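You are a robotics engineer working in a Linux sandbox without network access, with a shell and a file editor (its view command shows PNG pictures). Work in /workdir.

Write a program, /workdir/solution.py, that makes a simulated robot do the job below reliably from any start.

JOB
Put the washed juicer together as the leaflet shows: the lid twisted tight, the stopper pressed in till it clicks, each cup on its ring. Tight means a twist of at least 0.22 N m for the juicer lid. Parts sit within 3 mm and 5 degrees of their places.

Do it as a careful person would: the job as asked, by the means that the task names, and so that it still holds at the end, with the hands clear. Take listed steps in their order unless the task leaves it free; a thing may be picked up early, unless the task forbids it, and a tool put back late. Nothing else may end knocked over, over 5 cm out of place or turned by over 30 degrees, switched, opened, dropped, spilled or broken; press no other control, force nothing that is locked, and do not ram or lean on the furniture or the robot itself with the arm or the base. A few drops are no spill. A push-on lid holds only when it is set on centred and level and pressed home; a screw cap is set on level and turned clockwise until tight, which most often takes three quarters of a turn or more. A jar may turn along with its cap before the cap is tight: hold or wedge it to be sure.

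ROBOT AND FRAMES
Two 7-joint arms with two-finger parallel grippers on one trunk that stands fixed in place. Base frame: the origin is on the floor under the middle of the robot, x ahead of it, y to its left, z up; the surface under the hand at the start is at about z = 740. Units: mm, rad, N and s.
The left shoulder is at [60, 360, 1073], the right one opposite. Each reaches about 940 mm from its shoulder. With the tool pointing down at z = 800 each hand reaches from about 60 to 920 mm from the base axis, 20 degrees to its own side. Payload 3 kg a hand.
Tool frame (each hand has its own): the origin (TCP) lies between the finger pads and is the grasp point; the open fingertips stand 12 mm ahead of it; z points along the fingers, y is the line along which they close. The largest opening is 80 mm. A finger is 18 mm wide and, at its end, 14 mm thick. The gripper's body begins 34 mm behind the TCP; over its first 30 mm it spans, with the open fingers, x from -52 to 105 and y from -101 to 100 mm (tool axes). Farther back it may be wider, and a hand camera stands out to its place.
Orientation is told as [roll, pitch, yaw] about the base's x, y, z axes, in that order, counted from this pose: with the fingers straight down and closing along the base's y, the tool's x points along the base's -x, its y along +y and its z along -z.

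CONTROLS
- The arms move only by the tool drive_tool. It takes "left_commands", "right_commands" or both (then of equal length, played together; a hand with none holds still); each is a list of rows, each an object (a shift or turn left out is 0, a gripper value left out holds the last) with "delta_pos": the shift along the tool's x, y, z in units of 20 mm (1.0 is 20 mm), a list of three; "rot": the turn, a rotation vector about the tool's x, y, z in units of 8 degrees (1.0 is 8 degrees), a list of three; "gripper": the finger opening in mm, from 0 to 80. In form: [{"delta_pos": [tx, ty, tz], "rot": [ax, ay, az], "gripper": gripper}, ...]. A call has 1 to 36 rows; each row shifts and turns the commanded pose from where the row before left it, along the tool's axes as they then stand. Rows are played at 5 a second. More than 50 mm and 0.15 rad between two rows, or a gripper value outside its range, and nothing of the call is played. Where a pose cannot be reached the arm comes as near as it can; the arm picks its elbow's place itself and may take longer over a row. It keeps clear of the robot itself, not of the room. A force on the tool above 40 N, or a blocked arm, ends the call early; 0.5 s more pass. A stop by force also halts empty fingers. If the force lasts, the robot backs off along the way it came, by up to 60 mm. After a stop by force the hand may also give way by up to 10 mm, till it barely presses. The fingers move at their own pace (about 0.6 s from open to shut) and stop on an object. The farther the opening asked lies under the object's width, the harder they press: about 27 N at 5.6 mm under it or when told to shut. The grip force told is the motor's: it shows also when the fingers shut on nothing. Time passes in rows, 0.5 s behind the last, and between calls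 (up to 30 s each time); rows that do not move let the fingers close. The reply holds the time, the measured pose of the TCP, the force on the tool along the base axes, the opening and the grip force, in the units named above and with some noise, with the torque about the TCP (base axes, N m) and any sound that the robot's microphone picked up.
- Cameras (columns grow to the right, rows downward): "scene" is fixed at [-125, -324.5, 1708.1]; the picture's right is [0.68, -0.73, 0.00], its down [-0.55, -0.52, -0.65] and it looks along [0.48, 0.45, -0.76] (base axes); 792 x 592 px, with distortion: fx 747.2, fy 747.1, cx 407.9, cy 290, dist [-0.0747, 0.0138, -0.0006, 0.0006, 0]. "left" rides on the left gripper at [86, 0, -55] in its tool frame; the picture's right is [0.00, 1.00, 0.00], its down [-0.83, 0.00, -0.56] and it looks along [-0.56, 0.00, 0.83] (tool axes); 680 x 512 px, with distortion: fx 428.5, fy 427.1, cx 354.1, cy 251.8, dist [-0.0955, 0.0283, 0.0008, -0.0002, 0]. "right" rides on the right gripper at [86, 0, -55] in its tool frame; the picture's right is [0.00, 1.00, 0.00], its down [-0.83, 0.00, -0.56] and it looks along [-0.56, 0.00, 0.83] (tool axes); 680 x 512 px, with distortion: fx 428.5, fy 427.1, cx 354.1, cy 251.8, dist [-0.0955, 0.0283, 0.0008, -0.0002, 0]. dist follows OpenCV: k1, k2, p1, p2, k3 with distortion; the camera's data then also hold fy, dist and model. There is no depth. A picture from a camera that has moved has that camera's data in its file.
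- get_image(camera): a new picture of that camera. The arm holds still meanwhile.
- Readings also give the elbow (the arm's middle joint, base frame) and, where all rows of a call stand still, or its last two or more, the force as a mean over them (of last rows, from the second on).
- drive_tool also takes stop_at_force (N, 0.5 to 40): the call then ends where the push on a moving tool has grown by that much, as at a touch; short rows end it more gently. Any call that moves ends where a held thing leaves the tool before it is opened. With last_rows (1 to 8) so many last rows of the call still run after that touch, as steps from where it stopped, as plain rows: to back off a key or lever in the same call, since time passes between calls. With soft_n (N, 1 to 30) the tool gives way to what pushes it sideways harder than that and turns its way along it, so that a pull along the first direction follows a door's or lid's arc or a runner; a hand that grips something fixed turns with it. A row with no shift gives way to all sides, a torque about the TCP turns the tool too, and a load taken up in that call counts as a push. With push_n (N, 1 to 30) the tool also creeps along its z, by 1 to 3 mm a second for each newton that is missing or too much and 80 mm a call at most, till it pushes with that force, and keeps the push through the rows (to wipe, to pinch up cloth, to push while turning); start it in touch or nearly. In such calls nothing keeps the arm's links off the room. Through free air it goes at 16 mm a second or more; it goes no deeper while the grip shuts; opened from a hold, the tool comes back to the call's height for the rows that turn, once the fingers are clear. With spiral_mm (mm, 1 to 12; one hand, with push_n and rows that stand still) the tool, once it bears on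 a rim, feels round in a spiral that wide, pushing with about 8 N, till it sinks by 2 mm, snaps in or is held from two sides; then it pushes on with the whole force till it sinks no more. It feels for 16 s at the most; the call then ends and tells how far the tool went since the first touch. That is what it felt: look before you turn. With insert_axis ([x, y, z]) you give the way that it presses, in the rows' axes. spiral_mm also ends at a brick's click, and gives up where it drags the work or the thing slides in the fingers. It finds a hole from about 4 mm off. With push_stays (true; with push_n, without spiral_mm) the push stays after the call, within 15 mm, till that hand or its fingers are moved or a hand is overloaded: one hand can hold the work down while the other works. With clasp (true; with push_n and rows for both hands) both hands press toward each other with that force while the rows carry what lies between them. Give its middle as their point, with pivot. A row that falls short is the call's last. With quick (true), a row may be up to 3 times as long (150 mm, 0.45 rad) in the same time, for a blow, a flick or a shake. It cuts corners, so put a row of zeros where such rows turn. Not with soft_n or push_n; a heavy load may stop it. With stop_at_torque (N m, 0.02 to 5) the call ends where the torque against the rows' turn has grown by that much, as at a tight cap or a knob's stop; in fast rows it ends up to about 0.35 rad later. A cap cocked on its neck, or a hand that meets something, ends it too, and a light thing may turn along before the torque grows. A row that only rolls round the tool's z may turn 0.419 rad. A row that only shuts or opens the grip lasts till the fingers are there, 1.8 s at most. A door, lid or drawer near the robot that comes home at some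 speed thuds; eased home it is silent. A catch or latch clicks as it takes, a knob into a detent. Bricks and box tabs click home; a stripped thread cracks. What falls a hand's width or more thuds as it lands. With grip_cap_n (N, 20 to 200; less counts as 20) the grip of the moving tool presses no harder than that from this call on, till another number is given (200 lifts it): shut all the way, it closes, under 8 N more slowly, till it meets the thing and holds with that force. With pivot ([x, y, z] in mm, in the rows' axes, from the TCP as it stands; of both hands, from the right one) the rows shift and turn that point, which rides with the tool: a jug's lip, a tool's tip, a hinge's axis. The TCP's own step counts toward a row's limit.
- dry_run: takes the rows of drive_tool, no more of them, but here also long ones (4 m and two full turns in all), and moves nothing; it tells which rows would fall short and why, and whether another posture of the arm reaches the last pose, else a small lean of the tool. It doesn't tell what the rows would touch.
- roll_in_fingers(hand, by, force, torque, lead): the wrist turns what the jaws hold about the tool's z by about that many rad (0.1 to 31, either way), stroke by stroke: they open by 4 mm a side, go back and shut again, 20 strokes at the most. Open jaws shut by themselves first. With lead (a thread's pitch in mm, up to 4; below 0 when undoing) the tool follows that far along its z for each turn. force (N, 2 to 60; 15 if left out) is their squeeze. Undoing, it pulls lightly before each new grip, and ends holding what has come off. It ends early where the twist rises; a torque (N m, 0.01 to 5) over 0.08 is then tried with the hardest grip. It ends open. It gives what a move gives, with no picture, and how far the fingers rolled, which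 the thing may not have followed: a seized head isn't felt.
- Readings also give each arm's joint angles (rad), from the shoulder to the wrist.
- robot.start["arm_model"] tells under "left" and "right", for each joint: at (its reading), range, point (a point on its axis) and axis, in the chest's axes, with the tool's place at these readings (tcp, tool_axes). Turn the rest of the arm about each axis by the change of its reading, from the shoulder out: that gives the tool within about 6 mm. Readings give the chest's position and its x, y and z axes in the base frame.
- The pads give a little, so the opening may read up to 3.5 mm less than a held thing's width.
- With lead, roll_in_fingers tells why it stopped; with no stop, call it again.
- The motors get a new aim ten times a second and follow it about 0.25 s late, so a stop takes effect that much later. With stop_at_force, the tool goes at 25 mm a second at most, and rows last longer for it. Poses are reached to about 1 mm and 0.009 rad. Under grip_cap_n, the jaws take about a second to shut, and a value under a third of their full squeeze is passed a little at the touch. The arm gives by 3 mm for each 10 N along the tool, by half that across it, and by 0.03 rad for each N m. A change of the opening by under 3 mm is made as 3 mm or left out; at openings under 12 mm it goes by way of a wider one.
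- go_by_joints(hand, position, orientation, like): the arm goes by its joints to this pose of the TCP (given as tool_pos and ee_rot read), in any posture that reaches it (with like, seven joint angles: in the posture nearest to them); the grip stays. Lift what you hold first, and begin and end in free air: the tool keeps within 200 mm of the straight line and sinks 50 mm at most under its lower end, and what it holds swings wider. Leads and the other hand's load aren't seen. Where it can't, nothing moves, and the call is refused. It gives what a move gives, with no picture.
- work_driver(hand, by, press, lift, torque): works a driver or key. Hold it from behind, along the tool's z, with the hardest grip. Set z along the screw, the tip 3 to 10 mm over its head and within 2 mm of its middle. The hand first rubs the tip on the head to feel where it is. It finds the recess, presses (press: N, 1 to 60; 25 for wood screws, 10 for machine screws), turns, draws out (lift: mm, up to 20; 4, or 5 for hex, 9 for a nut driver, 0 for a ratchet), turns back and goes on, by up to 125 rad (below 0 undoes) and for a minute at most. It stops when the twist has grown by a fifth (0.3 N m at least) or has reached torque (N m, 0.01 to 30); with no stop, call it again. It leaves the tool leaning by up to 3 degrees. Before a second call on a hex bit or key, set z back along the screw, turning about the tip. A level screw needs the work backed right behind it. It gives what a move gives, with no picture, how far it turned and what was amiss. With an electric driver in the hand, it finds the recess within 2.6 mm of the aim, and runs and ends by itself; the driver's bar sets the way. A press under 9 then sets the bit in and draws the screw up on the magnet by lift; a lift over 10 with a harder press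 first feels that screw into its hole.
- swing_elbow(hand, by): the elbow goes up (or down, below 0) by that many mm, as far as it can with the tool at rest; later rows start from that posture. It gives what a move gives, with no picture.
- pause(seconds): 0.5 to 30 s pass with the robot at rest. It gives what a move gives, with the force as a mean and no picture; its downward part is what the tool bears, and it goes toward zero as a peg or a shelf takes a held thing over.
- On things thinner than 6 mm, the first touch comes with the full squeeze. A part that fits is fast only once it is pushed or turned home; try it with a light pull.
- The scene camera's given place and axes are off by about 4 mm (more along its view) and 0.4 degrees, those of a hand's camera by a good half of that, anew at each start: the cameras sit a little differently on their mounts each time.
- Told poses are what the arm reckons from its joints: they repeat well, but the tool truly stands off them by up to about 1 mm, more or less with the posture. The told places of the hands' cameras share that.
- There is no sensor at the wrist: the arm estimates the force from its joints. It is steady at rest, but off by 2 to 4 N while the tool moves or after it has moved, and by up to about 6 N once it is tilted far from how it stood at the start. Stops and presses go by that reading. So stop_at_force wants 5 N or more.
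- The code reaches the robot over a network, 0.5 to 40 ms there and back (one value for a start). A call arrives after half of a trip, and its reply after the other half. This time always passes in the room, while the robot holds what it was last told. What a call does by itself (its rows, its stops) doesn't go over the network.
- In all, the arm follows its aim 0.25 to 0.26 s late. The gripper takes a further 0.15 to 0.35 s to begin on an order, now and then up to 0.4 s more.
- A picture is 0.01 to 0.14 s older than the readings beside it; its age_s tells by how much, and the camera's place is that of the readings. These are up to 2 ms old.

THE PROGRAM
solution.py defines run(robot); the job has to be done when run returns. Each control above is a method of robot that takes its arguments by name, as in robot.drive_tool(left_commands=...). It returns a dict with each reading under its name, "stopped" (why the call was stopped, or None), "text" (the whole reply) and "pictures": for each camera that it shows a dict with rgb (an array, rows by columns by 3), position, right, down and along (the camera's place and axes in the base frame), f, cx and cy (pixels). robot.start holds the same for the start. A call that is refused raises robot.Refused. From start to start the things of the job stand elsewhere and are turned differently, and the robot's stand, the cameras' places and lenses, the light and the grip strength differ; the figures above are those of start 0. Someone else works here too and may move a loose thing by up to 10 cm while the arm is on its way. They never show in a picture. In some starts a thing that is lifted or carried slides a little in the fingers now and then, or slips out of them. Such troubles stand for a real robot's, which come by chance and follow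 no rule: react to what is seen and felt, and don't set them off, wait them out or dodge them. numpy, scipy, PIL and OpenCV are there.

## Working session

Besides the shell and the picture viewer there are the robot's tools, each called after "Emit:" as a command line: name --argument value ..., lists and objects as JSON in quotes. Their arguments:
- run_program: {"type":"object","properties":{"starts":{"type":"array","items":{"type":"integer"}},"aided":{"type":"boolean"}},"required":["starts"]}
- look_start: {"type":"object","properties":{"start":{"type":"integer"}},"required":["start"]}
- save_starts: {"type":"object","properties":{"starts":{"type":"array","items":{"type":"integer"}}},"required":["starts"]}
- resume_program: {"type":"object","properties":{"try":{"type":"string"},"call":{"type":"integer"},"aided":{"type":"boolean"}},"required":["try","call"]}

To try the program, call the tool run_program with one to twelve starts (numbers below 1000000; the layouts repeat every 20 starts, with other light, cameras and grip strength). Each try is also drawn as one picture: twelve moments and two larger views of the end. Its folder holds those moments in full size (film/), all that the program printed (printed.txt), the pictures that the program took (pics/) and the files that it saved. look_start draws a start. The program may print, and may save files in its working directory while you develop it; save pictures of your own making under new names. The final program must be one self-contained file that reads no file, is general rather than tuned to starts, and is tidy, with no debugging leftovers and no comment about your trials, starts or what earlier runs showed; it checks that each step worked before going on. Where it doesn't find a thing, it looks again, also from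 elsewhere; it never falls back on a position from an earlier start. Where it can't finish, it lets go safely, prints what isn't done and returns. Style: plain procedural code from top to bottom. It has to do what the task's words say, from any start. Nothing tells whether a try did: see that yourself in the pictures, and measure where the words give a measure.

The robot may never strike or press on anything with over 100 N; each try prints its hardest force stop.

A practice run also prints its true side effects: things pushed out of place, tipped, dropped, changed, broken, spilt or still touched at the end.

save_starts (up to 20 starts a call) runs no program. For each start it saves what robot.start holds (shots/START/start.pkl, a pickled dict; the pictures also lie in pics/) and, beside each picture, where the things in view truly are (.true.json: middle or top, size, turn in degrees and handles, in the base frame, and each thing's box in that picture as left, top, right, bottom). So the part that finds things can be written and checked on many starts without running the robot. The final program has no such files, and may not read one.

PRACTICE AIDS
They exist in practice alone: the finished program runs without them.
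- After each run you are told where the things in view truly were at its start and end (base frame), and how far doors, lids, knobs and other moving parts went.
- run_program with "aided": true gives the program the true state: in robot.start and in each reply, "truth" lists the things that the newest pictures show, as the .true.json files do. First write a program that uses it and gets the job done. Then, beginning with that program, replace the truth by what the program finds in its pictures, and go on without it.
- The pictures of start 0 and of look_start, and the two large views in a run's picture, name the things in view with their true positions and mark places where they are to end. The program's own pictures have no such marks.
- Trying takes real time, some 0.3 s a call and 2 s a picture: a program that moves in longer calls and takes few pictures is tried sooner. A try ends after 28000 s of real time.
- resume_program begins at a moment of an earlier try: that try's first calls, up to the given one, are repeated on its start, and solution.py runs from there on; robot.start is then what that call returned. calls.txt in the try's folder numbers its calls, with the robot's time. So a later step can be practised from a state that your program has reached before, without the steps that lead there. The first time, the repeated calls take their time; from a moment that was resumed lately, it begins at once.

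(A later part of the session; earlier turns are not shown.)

View /workdir/pics/a.png

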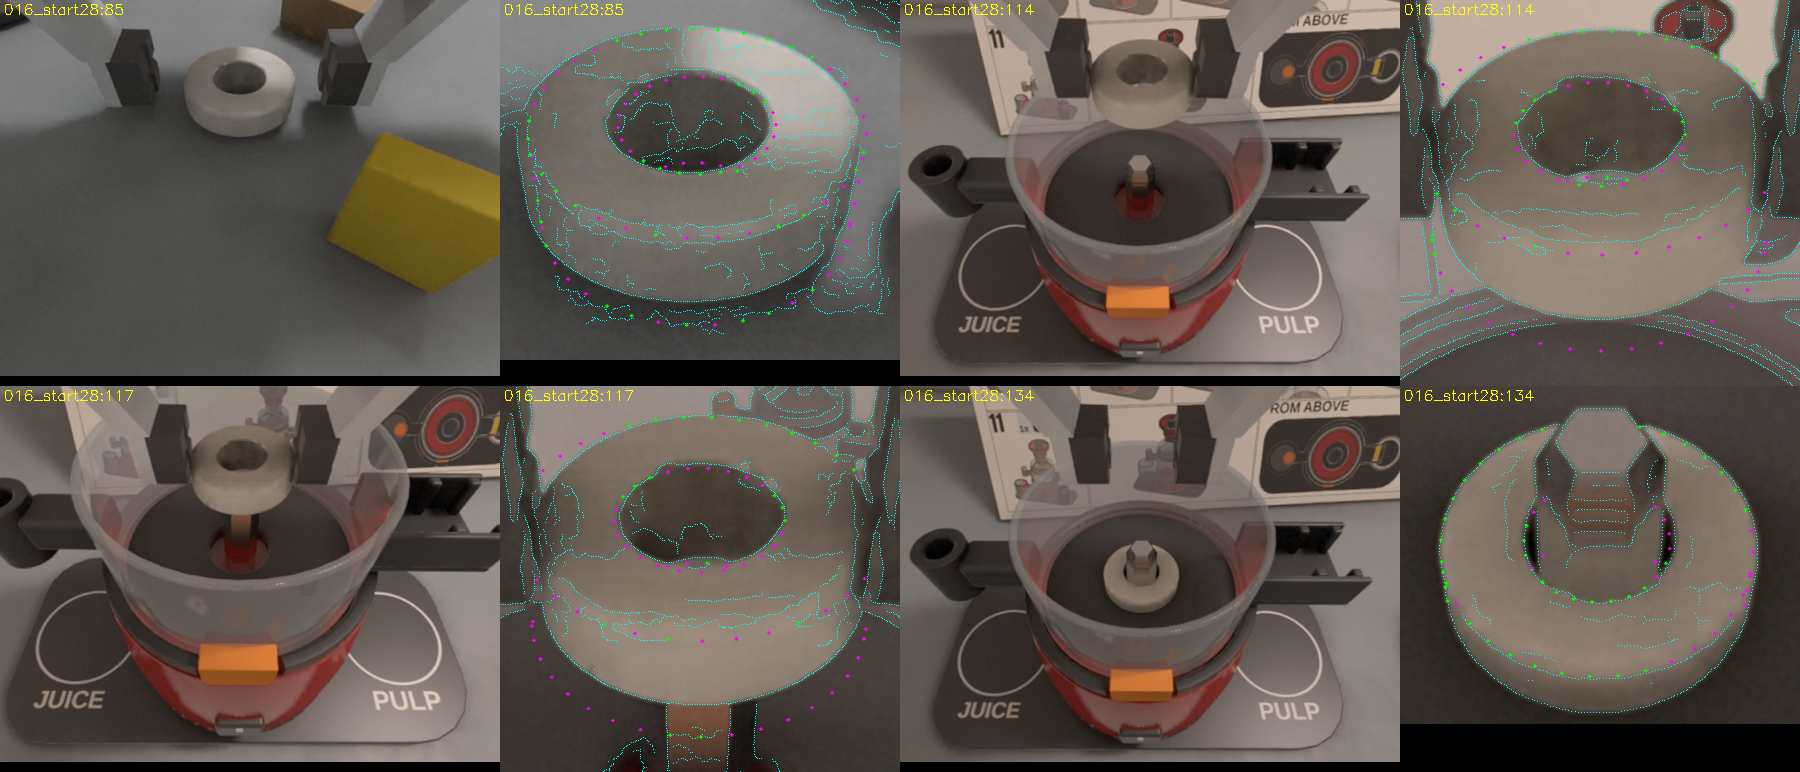

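```bash
cd /workdir && wc -l src/*.py dev/*.py && cat src/a_head.py src/b_shapes.py
```

```text
    81 src/a_head.py
   151 src/b_shapes.py
   190 src/c_vision.py
   138 src/d_search.py
   244 src/e_arms.py
   141 src/f_plan.py
   115 src/g_look.py
   283 src/h_job.py
    12 dev/build.py
    65 dev/bundle.py
    18 dev/e1.py
    33 dev/e10.py
    14 dev/e11.py
    30 dev/e2.py
    32 dev/e3.py
    17 dev/e4.py
    25 dev/e5.py
    52 dev/e6.py
    25 dev/e7.py
    33 dev/e8.py
    43 dev/e9.py
    19 dev/ik.py
    46 dev/lib0.py
    90 dev/lib1.py
     8 dev/m1.py
    19 dev/m2.py
    39 dev/m3.py
    25 dev/m4.py
    16 dev/m5.py
    18 dev/m6.py
     8 dev/m7.py
    12 dev/m8.py
    13 dev/m9.py
    50 dev/meas.py
    13 dev/mk.py
    41 dev/pl.py
    26 dev/rv.py
    11 dev/t1.py
     7 dev/t10.py
    14 dev/t2.py
    45 dev/t3.py
    41 dev/t4.py
    23 dev/t5.py
    16 dev/t6.py
    58 dev/t7.py
    13 dev/t8.py
    10 dev/t9.py
    54 dev/vt.py
    67 dev/wrap.py
  2544 total
"""Puts the slow juicer together in the order of its leaflet.

Lengths are in mm and angles in rad. The place of a thing is a 4 x 4 matrix with its origin in the
middle of the thing's foot. The pose of a hand is [x, y, z, roll, pitch, yaw], as the robot reads it.
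"""
import cv2
import numpy as np
from scipy.ndimage import map_coordinates
from scipy.spatial.transform import Rotation

TABLE = 740.0
HANDS = ('left', 'right')
UP = np.array([0.0, 0.0, 1.0])
DEG = np.pi / 180
TOOL_DOWN = np.diag([-1.0, 1.0, -1.0])

where = {}      # name: place in the base frame, for each thing that is not in a hand
held = {}       # hand: (name, place in the tool frame)
mount = {}      # camera: correction of its place
state = {}      # the robot, its last readings, the work area and the parts on the motor so far
rng = np.random.default_rng(0)


class Trouble(Exception):
    """A step did not work out."""


# ---------------------------------------------------------------- geometry

def unit(v):
    return v / np.maximum(np.linalg.norm(v, axis=-1, keepdims=True), 1e-9)


def heading(angle):
    return np.array([np.cos(angle), np.sin(angle), 0.0])


def wrap(angle, period=2 * np.pi):
    return (angle + period / 2) % period - period / 2


def frame(position, rotation=np.eye(3)):
    place = np.eye(4)
    place[:3, :3], place[:3, 3] = rotation, position
    return place


def upright(position, yaw=0.0):
    return frame(position, Rotation.from_rotvec(yaw * UP).as_matrix())


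def yaw_of(place):
    return np.arctan2(place[1, 0], place[0, 0])


def tilt_of(place):
    return np.arccos(np.clip(place[2, 2], -1, 1))


def carry(place, points):
    return points @ place[:3, :3].T + place[:3, 3]


def local(place, points):
    return (points - place[:3, 3]) @ place[:3, :3]


def shifted(twist, pivot):
    """The motion that turns by twist[3:] about the pivot and shifts by twist[:3]."""
    turn = Rotation.from_rotvec(twist[3:]).as_matrix()
    return frame(pivot - turn @ pivot + twist[:3], turn)


def tool_axes(poses):
    return Rotation.from_euler('xyz', np.asarray(poses)[..., 3:]).as_matrix() @ TOOL_DOWN


def tool_frame(pose):
    return frame(pose[:3], tool_axes(pose))


# ---------------------------------------------------------------- shapes of the things

def tube(z0, z1, r0, r1=None, wall=99.0, x=0.0, clear=False):
    """An upright round solid with the radius r0 at the height z0 and r1 at z1."""
    return dict(z=(z0, z1), low=(r0,), high=(r1 or r0,), wall=wall, x=x, clear=clear)


def block(z0, z1, low, high=None):
    """A solid between two rectangles, each given as (x0, x1, y0, y1)."""
    return dict(z=(z0, z1), low=low, high=high or low, clear=False)


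def ring(r, z, x=0.0, y=0.0, arc=(0, 360)):
    """Points along a level circle, each with its tangent."""
    count = int(max(r, 12) * (arc[1] - arc[0]) * DEG / 3)
    a = (arc[0] + (np.arange(count) + 0.5) * (arc[1] - arc[0]) / count) * DEG
    return np.stack([x + r * np.cos(a), y + r * np.sin(a), z + 0 * a, -np.sin(a), np.cos(a), 0 * a], 1)


def line(a, b, step=2.5):
    """Points along a straight edge, each with its tangent."""
    a, b = np.array(a, float), np.array(b, float)
    length = np.linalg.norm(b - a)
    along = np.linspace(1.5, length - 1.5, max(3, int(length / step)))[:, None]
    return np.hstack([a + along * unit(b - a), 0 * along + unit(b - a)])


def outline(z, x0, x1, y0, y1, step=2.5):
    corners = [(x0, y0, z), (x1, y0, z), (x1, y1, z), (x0, y1, z)]
    return np.vstack([line(corners[i - 1], corners[i], step) for i in range(4)])


def posts(z0, z1, x0, x1, y0, y1):
    return np.vstack([line((x, y, z0), (x, y, z1)) for x in (x0, x1) for y in (y0, y1)])


def shape(solids, marks, paint, edges=(), flanks=(), period=None):
    """Marks are the level edges that show from above. Flanks are cones, (r0, z0, r1, z1, x), whose
    outline depends on the viewpoint. The period is the turn after which the thing looks the same."""
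    skin = []
    for solid in solids:
        z0, z1 = solid['z']
        for t in np.linspace(0, 1, int((z1 - z0) / 9) + 2):
            size = (1 - t) * np.array(solid['low']) + t * np.array(solid['high'])
            z = z0 + t * (z1 - z0)
            skin.append(ring(size[0], z, solid['x'])[::2] if len(size) == 1 else outline(z, *size, step=7))
    skin = np.vstack(skin)[:, :3]
    middle = (skin.min(0) + skin.max(0)) / 2
    return dict(solids=solids, marks=np.vstack(marks), edges=np.vstack([*marks, *edges]), flanks=flanks,
                paint=[(colour, np.vstack(points)[:, :3]) for colour, *points in paint], period=period,
                skin=skin, middle=middle, reach=np.linalg.norm(skin - middle, axis=1).max(),
                radius=np.hypot(skin[:, 0], skin[:, 1]).max(), height=skin[:, 2].max())


def cup(clear, paint, edges):
    return shape([tube(0, 76, 26.5, 29.5, 2.5, clear=clear), tube(0, 4, 26.5, clear=clear)],
                 [ring(29.6, 76), ring(26.9, 76)], paint, [ring(26.5, 0), *edges], [(26.5, 0, 29.5, 76, 0)])


SHAPES = {
    'motor': shape(
        [block(0, 6, (-140, 140, -65, 65)), tube(6, 95, 60, 57), tube(95, 102, 55.8, wall=4.3), tube(95, 126, 7, 5)],
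        [ring(r, 6, x) for r in (31.3, 33.6) for x in (-100, 100)]
        + [ring(r, 102, arc=(-70, 250)) for r in (51.6, 55.8)],
        [('red', ring(25, 95), ring(40, 95)),
         ('light', *[line((x - 18, y, 6), (x + 18, y, 6)) for x in (-100, 100) for y in (-45, -41)])],
        [line((-105, y, 6), (105, y, 6), 6) for y in (-65, 65)] + [line((x, -30, 6), (x, 30, 6)) for x in (-140, 140)],
        period=2 * np.pi),
    'leaflet': shape(
        [block(0, 265, (-210, 210, -96, 96), (-210, 210, 52, 56))],
        [line((-210, -96, 1), (210, -96, 1), 5)],
        [('red', [(x, -80.6, 28) for x in (-162, -42, 106, 136)], [(x, -37.6, 105) for x in (-162, -82, 0, 162)]),
         ('dark', [(x, -80.6, 28) for x in (56, 66, 86, 156)]), ('light', [(x, -80.6, 28) for x in (-110, -95, 10, 30)])],
        [line((x, -96, 1), (x, 52, 265), 5) for x in (-210, 210)], period=2 * np.pi),
    'block': shape(
        [block(0, 18, (-20, 20, -20, 20))], [outline(18, -20, 20, -20, 20), ring(6.5, 18)],
        [('tan', ring(14, 18))], [outline(0, -20, 20, -20, 20), posts(0, 18, -20, 20, -20, 20)], period=np.pi / 2),
    'hopper': shape(
        [tube(0, 16, 28.3, wall=3), tube(16, 36.5, 28.3, 44, 5), tube(36.5, 45, 44, wall=3.5)],
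        [ring(44, 45), ring(40.5, 45)], [('red', ring(42, 45), ring(33, 29))],
        [ring(44, 36.5), ring(40.5, 36.5), ring(20.5, 16), ring(28.3, 0.5)], [(28.3, 0, 28.3, 16, 0), (44, 36.5, 44, 45, 0)]),
    'bowl': shape(
        [tube(0, 50, 49.5, wall=2.5, clear=True), tube(0, 4, 49.5, wall=37), tube(0, 29, 11.5, x=-90),
         block(10, 24, (-82, -49, -8, 8)), block(0, 16, (-11, 11, -56, -49)), block(8, 12, (49, 92, -16, 16)),
         block(12, 30, (48, 93, -16.5, -14.5)), block(12, 30, (48, 93, 14.5, 16.5))],
        [ring(49.5, 50), ring(47, 50), ring(49.5, 4), ring(12.8, 4), ring(11.5, 29, -90), ring(6, 29, -90),
         outline(16, -11, 11, -56, -49), *[line((50, y, 30), (93, y, 30)) for y in (-16.8, 16.8)]],
        [('orange', outline(16, -9, 9, -55, -51)), ('dark', ring(30, 4), ring(8, 29, -90))],
        [line((-79, y, 24), (-52, y, 24)) for y in (-8, 8)] + [line((50, y, 30), (93, y, 30)) for y in (-14.4, 14.4)],
        [(10.8, 0, 11.5, 29, -90), (49.5, 0, 49.5, 50, 0)], period=2 * np.pi),
    'seal': shape(
        [tube(0, 12, 17.7, wall=9.4)], [ring(17.7, 12), ring(8.3, 12)], [('white', ring(13, 12))],
        [ring(17.7, 0), ring(9, 0)], [(17.7, 0, 17.7, 12, 0)]),
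    'gate': shape(
        [block(0, 32, (-5, 5, -13.5, 13.5))], [outline(32, -5, 5, -13.5, 13.5, 1.5)],
        [('yellow', outline(32, -2, 2, -10.5, 10.5))],
        [outline(0, -5, 5, -13.5, 13.5, 1.5), posts(0, 32, -5, 5, -13.5, 13.5)], period=np.pi),
    'stopper': shape(
        [tube(0, 13.5, 5.8), tube(13.5, 24, 11)], [ring(11, 24)], [('orange', ring(7, 24))],
        [ring(11, 13.5), ring(5.8, 0)], [(11, 13.5, 11, 24, 0), (5.8, 0, 5.8, 13.5, 0)]),
    'auger': shape(
        [tube(0, 30, 19.5, 27), tube(30, 48, 28), tube(48, 58, 27, 20), tube(58, 74, 11)],
        [ring(11, 74)], [('brown', ring(6, 74), ring(17, 58))],
        [ring(11, 59), ring(19.5, 0)], [(11, 58, 11, 74, 0)]),
    'cage': shape(
        [tube(0, 6, 45.5, wall=4.3), tube(6, 44, 45.5, wall=4.3, clear=True), tube(44, 55, 45.5, wall=4.3)],
        [ring(r, z) for r in (45.5, 41.2) for z in (55, 6)], [('light', ring(43.5, 55))],
        [ring(45.5, 44), ring(41.2, 44), ring(45.5, 0.5)]),
    'strainer': shape(
        [tube(0, 8, 24.5, wall=6.2), tube(8, 51.5, 24.5, 37.5, 2), tube(51.5, 63.5, 39.5, wall=3.3)],
        [ring(39.5, 63.5), ring(36.2, 63.5)], [('dark', ring(37.8, 63.5))],
        [ring(39.5, 51.5), ring(36, 52.3), ring(18.4, 7), ring(25, 1.5)],
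        [(24.5, 8, 37.5, 51, 0), (39.5, 51.5, 39.5, 63.5, 0)]),
    'lid': shape(
        [tube(0, 14, 53.7, wall=3.3), tube(14, 36, 49.7, wall=2.5, clear=True),
         tube(36, 50, 49.7, 24.6, 5, clear=True), tube(50, 95, 24.6, wall=4, clear=True)],
        [ring(24.6, 95), ring(20.8, 95), ring(53.7, 14), ring(49.7, 36.3), ring(20.8, 50)], [('plain', ring(35, 44))],
        [ring(53.7, 0), ring(47.2, 14), ring(24.7, 50.8)], [(24.6, 50, 24.6, 95, 0)]),
    'pulp cup': cup(False, [('dark', ring(28, 76), ring(10, 60))], []),
    'pusher': shape(
        [tube(0, 43, 19), tube(43, 50, 19, 25), tube(50, 53, 25), tube(53, 86, 14), tube(86, 88, 14, 11)],
        [ring(13.9, 86), ring(25, 53)], [('dark', ring(7, 88), ring(20, 53))],
        [ring(18.8, 0), ring(13.7, 53)], [(14, 53, 14, 85, 0), (19, 0, 19, 43, 0)]),
    'juice cup': cup(True, [('plain', ring(28, 76))], [ring(23.8, 4.5)]),
    'finger': shape(
        [block(-12, 12, (-9, 9, 0, 16), (-9, 9, 0, 14)), block(-36, -12, (-11, 11, 2, 30), (-10, 10, 0, 18))],
        [outline(12, -9, 9, 0, 14)], []),
}


def gap(name, points, opaque=False):
    """Signed distance from points, given in the thing's own frame, to its solids."""
    x, y, z = points[..., 0], points[..., 1], points[..., 2]
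    nearest = np.full(x.shape, np.inf)
    for solid in SHAPES[name]['solids']:
        if opaque and solid['clear']:
            continue
        z0, z1 = solid['z']
        t = np.clip((z - z0) / (z1 - z0), 0, 1)
        size = [a + t * (b - a) for a, b in zip(solid['low'], solid['high'])]
        if len(size) == 1:
            beyond = np.hypot(x - solid['x'], y) - size[0]
            apart = [np.maximum(beyond, -beyond - solid['wall'])]
        else:
            apart = [np.maximum(size[0] - x, x - size[1]), np.maximum(size[2] - y, y - size[3])]
        apart.append(np.maximum(z0 - z, z - z1))
        outside = np.sqrt(sum(np.maximum(d, 0) ** 2 for d in apart))
        nearest = np.minimum(nearest, outside + np.minimum(np.maximum.reduce(apart), 0))
    return nearest
```

```bash
cd /workdir && cat src/c_vision.py src/d_search.py
```

```text
# ---------------------------------------------------------------- pictures

LENS = frame([86, 0, -55], np.array([[0, 1, 0], [-0.8273, 0, -0.5618], [-0.5618, 0, 0.8273]]).T)
SECTORS = 8
COLOURS = ('red', 'orange', 'yellow', 'brown', 'tan', 'white', 'light', 'dark', 'plain')


def colour_maps(rgb, grey):
    """One map for each of COLOURS; grey is the brightness of the table."""
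    hue, sat, value = cv2.split(cv2.cvtColor(rgb, cv2.COLOR_RGB2HSV))
    hue, value = (hue + 60) % 360 - 60, value / grey
    maps = dict(red=(abs(hue) < 11) & (sat > 0.3), orange=(abs(hue - 25) < 10) & (sat > 0.62),
                yellow=(abs(hue - 50) < 12) & (sat > 0.5), brown=(abs(hue - 21) < 7) & (sat > 0.28) & (value < 1.3),
                tan=(abs(hue - 33) < 7) & (abs(sat - 0.45) < 0.18), white=(sat < 0.28) & (value > 1.1),
                light=(sat < 0.25) & (value > 0.9), dark=(sat < 0.35) & (value < 0.75),
                plain=(sat < 0.2) & (abs(value - 0.9) < 0.35))
    return np.stack([maps[colour] for colour in COLOURS])


def find_edges(rgb):
    """Edge points to a fraction of a pixel and, for each sector of direction, a map of the nearest one."""
    dx, dy = cv2.Sobel(rgb, cv2.CV_32F, 1, 0), cv2.Sobel(rgb, cv2.CV_32F, 0, 1)
    xx, yy, xy = (dx * dx).mean(2), (dy * dy).mean(2), (dx * dy).mean(2)
    angle = 0.5 * np.arctan2(2 * xy, xx - yy)
    size = np.sqrt((xx + yy + np.hypot(xx - yy, 2 * xy)) / 2)
    noise = max(np.median(size), 2.0)
    slopes = [(8 * size * f(angle)).astype(np.int16) for f in (np.cos, np.sin)]
    rows, cols = np.nonzero(cv2.Canny(*slopes, 8 * 1.7 * noise, 8 * 3.3 * noise, L2gradient=True))
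    points, angle = np.stack([cols, rows], 1).astype(np.float32), angle[rows, cols]
    normal = np.stack([np.cos(angle), np.sin(angle)], 1)
    a, b, c = [map_coordinates(size, (points + k * normal).T[::-1], order=1, mode='nearest') for k in (-1, 0, 1)]
    points += normal * np.clip(0.5 * (a - c) / np.minimum(a - 2 * b + c, -1e-3), -0.7, 0.7)[:, None]
    nearest = np.zeros((SECTORS, *size.shape), np.uint16)
    for sector in range(SECTORS):
        chosen = np.nonzero(abs(wrap(angle - sector * np.pi / SECTORS, np.pi)) < 20 * DEG)[0]
        if len(chosen):
            others = np.ones(size.shape, np.uint8)
            others[rows[chosen], cols[chosen]] = 0
            labels = cv2.distanceTransformWithLabels(others, cv2.DIST_L2, 5, labelType=cv2.DIST_LABEL_PIXEL)[1]
            nearest[sector] = chosen[labels - 1]
    return np.vstack([points, [[-99, -99]]]).astype(np.float32), nearest


def make_view(picture, hand, tool, opening):
    lens = np.array([[picture['f'], 0, picture['cx']], [0, picture['fy'], picture['cy']], [0, 0, 1]])
    maps = cv2.initUndistortRectifyMap(lens, np.array(picture['dist']), None, lens, picture['rgb'].shape[1::-1], cv2.CV_32F)
    rgb = cv2.GaussianBlur(cv2.remap(picture['rgb'].astype(np.float32), *maps, cv2.INTER_CUBIC, None, cv2.BORDER_REPLICATE), (0, 0), 0.8)
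    points, nearest = find_edges(rgb)
    greys = state.setdefault('greys', {}).setdefault(hand, [])
    greys.append(np.median(rgb[:350].max(2)))
    fingers = [('finger', tool @ upright([0, side * opening / 2, 0], (1 - side) * np.pi / 2)) for side in (1, -1)]
    return dict(hand=hand, tool=tool, lens=lens, size=np.array(rgb.shape[1::-1]), points=points, nearest=nearest,
                colours=colour_maps(np.maximum(rgb, 0), np.median(greys)), fingers=fingers)


def camera_of(view):
    return view['tool'] @ LENS @ mount.get(view['hand'], np.eye(4))


def project(view, points):
    """The pixels of points in the base frame, and their depths."""
    seen = local(camera_of(view), points) @ view['lens'].T
    return seen[..., :2] / np.maximum(seen[..., 2:], 1e-3), seen[..., 2]


def in_picture(view, pixels):
    return ((pixels > 3) & (pixels < view['size'] - 4)).all(-1)


def cell(view, pixels):
    """Row and column of the pixels."""
    index = np.clip(pixels + 0.5, 0, view['size'] - 1).astype(np.intp)
    return index[..., 1], index[..., 0]


def sector_of(normals):
    return np.round(np.arctan2(normals[..., 1], normals[..., 0]) * SECTORS / np.pi).astype(np.intp) % SECTORS


def normals_of(view, points, tangents):
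    along = unit(project(view, points + 0.1 * tangents)[0] - project(view, points)[0])
    return along[..., ::-1] * [-1, 1]


def in_sight(view, points, scene):
    """Which points lie in the picture with nothing of the scene, a list of (name, place), before them."""
    eye = camera_of(view)[:3, 3]
    free = in_picture(view, project(view, points)[0])
    rays, length = unit(eye - points), np.linalg.norm(eye - points, axis=1)
    for name, place in scene + view['fingers']:
        middle, reach = carry(place, SHAPES[name]['middle']), SHAPES[name]['reach']
        closest = ((middle - points) * rays).sum(1)
        chord = np.sqrt(np.maximum(reach ** 2 - ((middle - points) ** 2).sum(1) + closest ** 2, 0))
        first, last = np.maximum(closest - chord, 1.5), np.minimum(closest + chord, length)
        hit = np.nonzero(free & (last > first))[0]
        if len(hit):
            steps = first[hit, None] + (last - first)[hit, None] * np.linspace(0, 1, 64) ** 1.3
            path = local(place, points[hit, None] + steps[..., None] * rays[hit, None])
            free[hit] = gap(name, path.astype(np.float32), True).min(1) > (1.0 if name == 'finger' else -0.3)
    return free


def edges_from(eye, name, place):
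    """The edges of a thing as seen from the eye: points and tangents in the base frame."""
    eye = local(place, eye)
    edges = [SHAPES[name]['edges']]
    for r0, z0, r1, z1, x in SHAPES[name]['flanks']:
        cosine = (r0 + (r1 - r0) / (z1 - z0) * (eye[2] - z0)) / max(np.hypot(eye[0] - x, eye[1]), 1e-6)
        for side in (1, -1) if abs(cosine) < 0.9 else ():
            out = heading(np.arctan2(eye[1], eye[0] - x) + side * np.arccos(cosine))
            edges.append(line(r0 * out + [x, 0, z0], r1 * out + [x, 0, z1]))
    edges = np.vstack(edges)
    return carry(place, edges[:, :3]), edges[:, 3:] @ place[:3, :3].T


def pixel_rates(view, points, pivot):
    """How the pixels of points change with each of the six parts of a twist about the pivot."""
    moves = [0.1 * axis + 0 * points for axis in np.eye(3)] + [np.cross(1e-3 * axis, points - pivot) for axis in np.eye(3)]
    rates = np.stack([project(view, points + move)[0] - project(view, points)[0] for move in moves], -1)
    return rates / np.repeat([0.1, 1e-3], 3)


def expected(view, group, others, pivot):
    """What the view should show of a group of things: its edges and its coloured points."""
    eye = camera_of(view)[:3, 3]
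    points, tangents = map(np.vstack, zip(*[edges_from(eye, *thing) for thing in group]))
    paint = [(COLOURS.index(colour), carry(place, spots)) for name, place in group for colour, spots in SHAPES[name]['paint']]
    colours = np.concatenate([np.full(len(spots), colour) for colour, spots in paint])
    spots = np.vstack([spots for _, spots in paint])
    free = in_sight(view, np.vstack([points, spots]), group + others)
    edge_free, spot_free = free[:len(points)], free[len(points):]
    points, spots = points[edge_free], spots[spot_free]
    pixels, depth = project(view, points)
    normals = normals_of(view, points, tangents[edge_free])
    return dict(view=view, pixels=pixels, normals=normals, sectors=sector_of(normals), rates=pixel_rates(view, points, pivot),
                slack=np.hypot(0.8, 0.25 * view['lens'][0, 0] / depth), colours=colours[spot_free],
                spots=project(view, spots)[0], spot_rates=pixel_rates(view, spots, pivot))


def misses(model, twists):
    """For each twist: the way from each expected edge point to the nearest edge, across it and in all."""
    view = model['view']
    pixels = model['pixels'] + np.tensordot(twists, model['rates'], (1, 2))
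    way = view['points'][view['nearest'][(model['sectors'], *cell(view, pixels))]] - pixels
    across = (way * model['normals']).sum(-1)
    return across, np.maximum(abs(across), np.linalg.norm(way, axis=-1) - 1.0)


def freedom(shift, turn, axes=np.eye(3)):
    """Twists, as columns, that are one standard deviation of a place along and about the given axes."""
    spread = np.kron(np.eye(2), axes) * np.concatenate([shift, np.array(turn) * DEG])
    return spread[:, spread.any(0)]


def fit(views, group, others, spread, pivot=None, starts=120):
    """Moves a group of things as one body, within the spread, till its edges lie on those of the views.
    Gives the motion, the shares of its edges and colours that the views bear out, and the edges' count."""
    pivot = group[0][1][:3, 3] if pivot is None else pivot
    motion, best, size = np.eye(4), np.zeros(spread.shape[1]), spread.shape[1]
    for scatter, widths in ((1.2, (4, 3, 2, 1.5, 1, 1)), (0.25, (2, 1.5, 1, 1, 1))):
        moved = [(name, motion @ place) for name, place in group]
        models = [expected(view, moved, others, carry(motion, pivot)) for view in views]
        models = [model for model in models if len(model['pixels']) > 5]
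        count = sum(len(model['pixels']) for model in models)
        if not models:
            return dict(motion=motion, edges=0.0, colour=0.0, count=0, models=[])
        weight = min(0.5, 8 / count ** 0.5)
        tries = scatter * rng.standard_normal((starts if scatter > 1 else starts // 4, size))
        tries[0] = 0
        for width in widths:
            normal, pull = np.eye(size), -(best + tries)
            for model in models:
                rates = np.einsum('ni,nij->nj', model['normals'], model['rates']) @ spread
                across, apart = misses(model, tries @ spread.T)
                slack = width * model['slack']
                trust = weight * np.exp(-0.5 * (apart / slack) ** 2) / model['slack'] ** 2
                normal = normal + (trust @ (rates[:, :, None] * rates[:, None]).reshape(len(rates), -1)).reshape(-1, size, size)
                pull = pull + (trust * across) @ rates
            tries = tries + np.linalg.solve(normal, pull[..., None])[..., 0]
        twists = tries @ spread.T
        edges = sum(np.exp(-0.5 * (misses(m, twists)[1] / m['slack']) ** 2).sum(1) for m in models)
        colour = sum(m['view']['colours'][(m['colours'], *cell(m['view'], m['spots'] + np.tensordot(twists, m['spot_rates'], (1, 2))))].sum(1)
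                     for m in models)
        k = np.argmax(weight * (edges + 0.3 * colour) - 0.5 * ((best + tries) ** 2).sum(1))
        best, motion = best + tries[k], shifted(twists[k], carry(motion, pivot)) @ motion
    spots = sum(len(model['spots']) for model in models)
    return dict(motion=motion, edges=edges[k] / count, colour=(colour[k] + 0.5) / (spots + 1), count=count,
                models=models, twist=twists[k])


# ---------------------------------------------------------------- finding things

GRID = 2.0


def scene(*without):
    """All known things but the named ones, as a list of (name, place)."""
    return [(name, place) for name, place in where.items() if name not in without]


def on_table(name, shift=3.0, turn=3.0):
    return freedom([shift, shift, 0.5], [0, 0, turn if SHAPES[name]['period'] else 0])


def open_pixels(view, blockers):
    """A map of the pixels that are not covered by the fingers or the given things."""
    covered = np.zeros(view['size'][::-1], np.uint8)
    for name, place in blockers + view['fingers']:
        skin = SHAPES[name]['skin']
        pixels, depth = project(view, carry(place, skin[skin[:, 2] > 8] if name == 'motor' else skin))
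        if (depth > 20).any():
            cv2.fillConvexPoly(covered, cv2.convexHull(pixels[depth > 20].astype(np.int32)), 1)
    return covered == 0


def layer(views, masks, xs, ys, z, slack):
    """How well the views together show, over a level plane, an edge of each direction and each colour."""
    grid = np.stack([*np.meshgrid(xs, ys, indexing='ij'), np.full((len(xs), len(ys)), z)], -1).reshape(-1, 3)
    total, count = np.zeros((SECTORS + len(COLOURS), len(grid)), np.float32), np.full(len(grid), 0.3, np.float32)
    for view, mask in zip(views, masks):
        pixels, depth = project(view, grid)
        seen = np.nonzero(in_picture(view, pixels) & mask[cell(view, pixels)])[0]
        pixels, reach = pixels[seen].astype(np.float32), slack * view['lens'][0, 0] / depth[seen]
        index = cell(view, pixels)
        steps = [project(view, grid[seen] + axis)[0] - pixels for axis in np.eye(3)[:2]]
        for sector in range(SECTORS):
            along = steps[0] * np.cos(sector * np.pi / SECTORS) + steps[1] * np.sin(sector * np.pi / SECTORS)
            way = view['points'][view['nearest'][(sector_of(along[:, ::-1] * [-1, 1]), *index)]] - pixels
            total[sector, seen] += np.exp(-0.5 * np.minimum((way ** 2).sum(1) / reach ** 2, 50))
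        total[SECTORS:, seen] += view['colours'][:, index[0], index[1]]
        count[seen] += 1
    return (total / count).reshape(-1, len(xs), len(ys))


def guesses(views, name, low, high, blockers, slack=1.5, number=5):
    """The likeliest places of a thing that stands on the table between the corners low and high."""
    model, margin = SHAPES[name], int(SHAPES[name]['radius'] / GRID) + 16
    xs, ys = [np.arange(low[i] - margin * GRID, high[i] + margin * GRID, GRID) for i in (0, 1)]
    masks = [open_pixels(view, blockers) for view in views]
    marks = model['marks'][::len(model['marks']) // 90 + 1]
    paint = [(SECTORS + COLOURS.index(colour), spots[::len(spots) // 15 + 1]) for colour, spots in model['paint']]
    heights = {round(z) for points in [marks] + [spots for _, spots in paint] for z in points[:, 2]}
    layers = {z: layer(views, masks, xs, ys, TABLE + z, slack) for z in heights}

    def mean(kinds, points):
        cells = np.round(points[:, :2] / GRID).astype(int) + margin
        return sum(layers[round(z)][kind, i:i + len(xs) - 2 * margin, j:j + len(ys) - 2 * margin]
                   for kind, (i, j), z in zip(kinds, cells, points[:, 2])) / len(points)

    yaws = np.arange(0, model['period'] or 1e-3, min(2.5 * slack / model['radius'], 0.2))
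    score, best_yaw = 0.0, 0.0
    for yaw in yaws:
        turn = upright([0, 0, 0], yaw)
        kinds = sector_of(carry(turn, marks[:, 3:]))
        value = mean(kinds, carry(turn, marks[:, :3]))
        for kind, spots in paint:
            value = value * (0.25 + mean([kind] * len(spots), carry(turn, spots)))
        score, best_yaw = np.maximum(score, value), np.where(value > score, yaw, best_yaw)
    grid = np.stack(np.meshgrid(xs[margin:-margin], ys[margin:-margin], [TABLE], indexing='ij'), -1)[:, :, 0]
    for other, place in scene(name):
        if place[2, 3] < TABLE + 3:
            score[gap(other, local(place, grid + 3 * UP)) < 3] = 0
            score[np.linalg.norm(grid - place[:3, 3], axis=-1) < 25] = 0
    found = []
    for _ in range(number):
        k = np.unravel_index(score.argmax(), score.shape)
        found.append(upright(grid[k], best_yaw[k]))
        score[np.linalg.norm(grid - grid[k], axis=-1) < 8] = 0
    return found


def merit(result):
    return result['edges'] * (0.3 + 0.7 * result['colour']) * result['count'] / (result['count'] + 10)


def search(views, name, low, high, slack=1.5):
    """The best place for a thing on the table, and how well the views bear it out."""
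    blockers = [thing for thing in scene(name) if thing[0] in ('motor', 'leaflet')]
    best = (0.0, None)
    for place in guesses(views, name, low, high, blockers, slack):
        near = [view for view in views if in_picture(view, project(view, carry(place, SHAPES[name]['skin']))[0]).any()]
        result = fit(near, [(name, place)], scene(name), on_table(name, 2 * slack, 2.0), starts=40)
        if merit(result) > best[0]:
            best = (merit(result), result['motion'] @ place)
    return best


def calibrate(views, names):
    """Adjusts the mounts of the cameras and the places of the things till all views agree."""
    size = 12 + 3 * len(names)
    normal = np.diag(np.concatenate([np.tile([2.0] * 3 + [0.005] * 3, 2), np.tile([5, 5, 0.1], len(names))]) ** -2.0)
    pull = np.zeros(size)
    for h, hand in enumerate(HANDS):
        so_far = mount.get(hand, np.eye(4))
        pull[6 * h:6 * h + 6] = -np.diag(normal)[:6] * np.append(so_far[:3, 3], Rotation.from_matrix(so_far[:3, :3]).as_rotvec())
    sightings = []
    for view in views:
        camera, h = camera_of(view), HANDS.index(view['hand'])
        for n, name in enumerate(names):
            place = where[name]
            result = fit([view], [(name, place)], scene(name), freedom([2.5, 2.5, 1.5], [0, 0, bool(SHAPES[name]['period'])]), starts=40)
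            if result['edges'] < 0.4 or result['count'] < 0.3 * len(SHAPES[name]['marks']):
                continue
            model = result['models'][0]
            apart = misses(model, result['twist'][None])[1][0]
            rates = np.einsum('ni,nij->nj', model['normals'], model['rates'])
            known = (rates.T * np.exp(-0.5 * (apart / model['slack']) ** 2) / model['slack'] ** 2) @ rates * 0.3
            parts = [0, 1, 2, 5]
            spread = np.linalg.inv(known[np.ix_(parts, parts)] + np.diag([1e-3, 1e-3, 1e-3, 1.0]))
            weight = np.linalg.inv(spread + np.diag([0.3, 0.3, 0.5, 0.003]) ** 2)
            effect = np.zeros((6, size))
            effect[:3, 6 * h:6 * h + 3] = effect[3:, 6 * h + 3:6 * h + 6] = -camera[:3, :3]
            effect[:3, 6 * h + 3:6 * h + 6] = -np.cross(camera[:3, :3].T, place[:3, 3] - camera[:3, 3]).T
            effect[[0, 1, 5], 12 + 3 * n + np.arange(3)] = 1
            seen = np.append((result['motion'] @ place - place)[:3, 3], yaw_of(result['motion']))
            sightings.append((effect[parts], weight, seen))
    step = np.zeros(size)
    for tolerance in (1e4, 30, 10, 10):
        trust = [1 / (1 + (seen - a @ step) @ w @ (seen - a @ step) / tolerance) for a, w, seen in sightings]
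        step = np.linalg.solve(normal + sum(t * a.T @ w @ a for t, (a, w, _) in zip(trust, sightings)),
                               pull + sum(t * a.T @ w @ seen for t, (a, w, seen) in zip(trust, sightings)))
    for h, hand in enumerate(HANDS):
        mount[hand] = mount.get(hand, np.eye(4)) @ shifted(step[6 * h:6 * h + 6], np.zeros(3))
    for name, (x, y, yaw) in zip(names, step[12:].reshape(-1, 3)):
        where[name] = upright([*where[name][:2, 3] + [x, y], TABLE], yaw_of(where[name]) + yaw)
    return np.array([seen - a @ step for a, w, seen in sightings])
```

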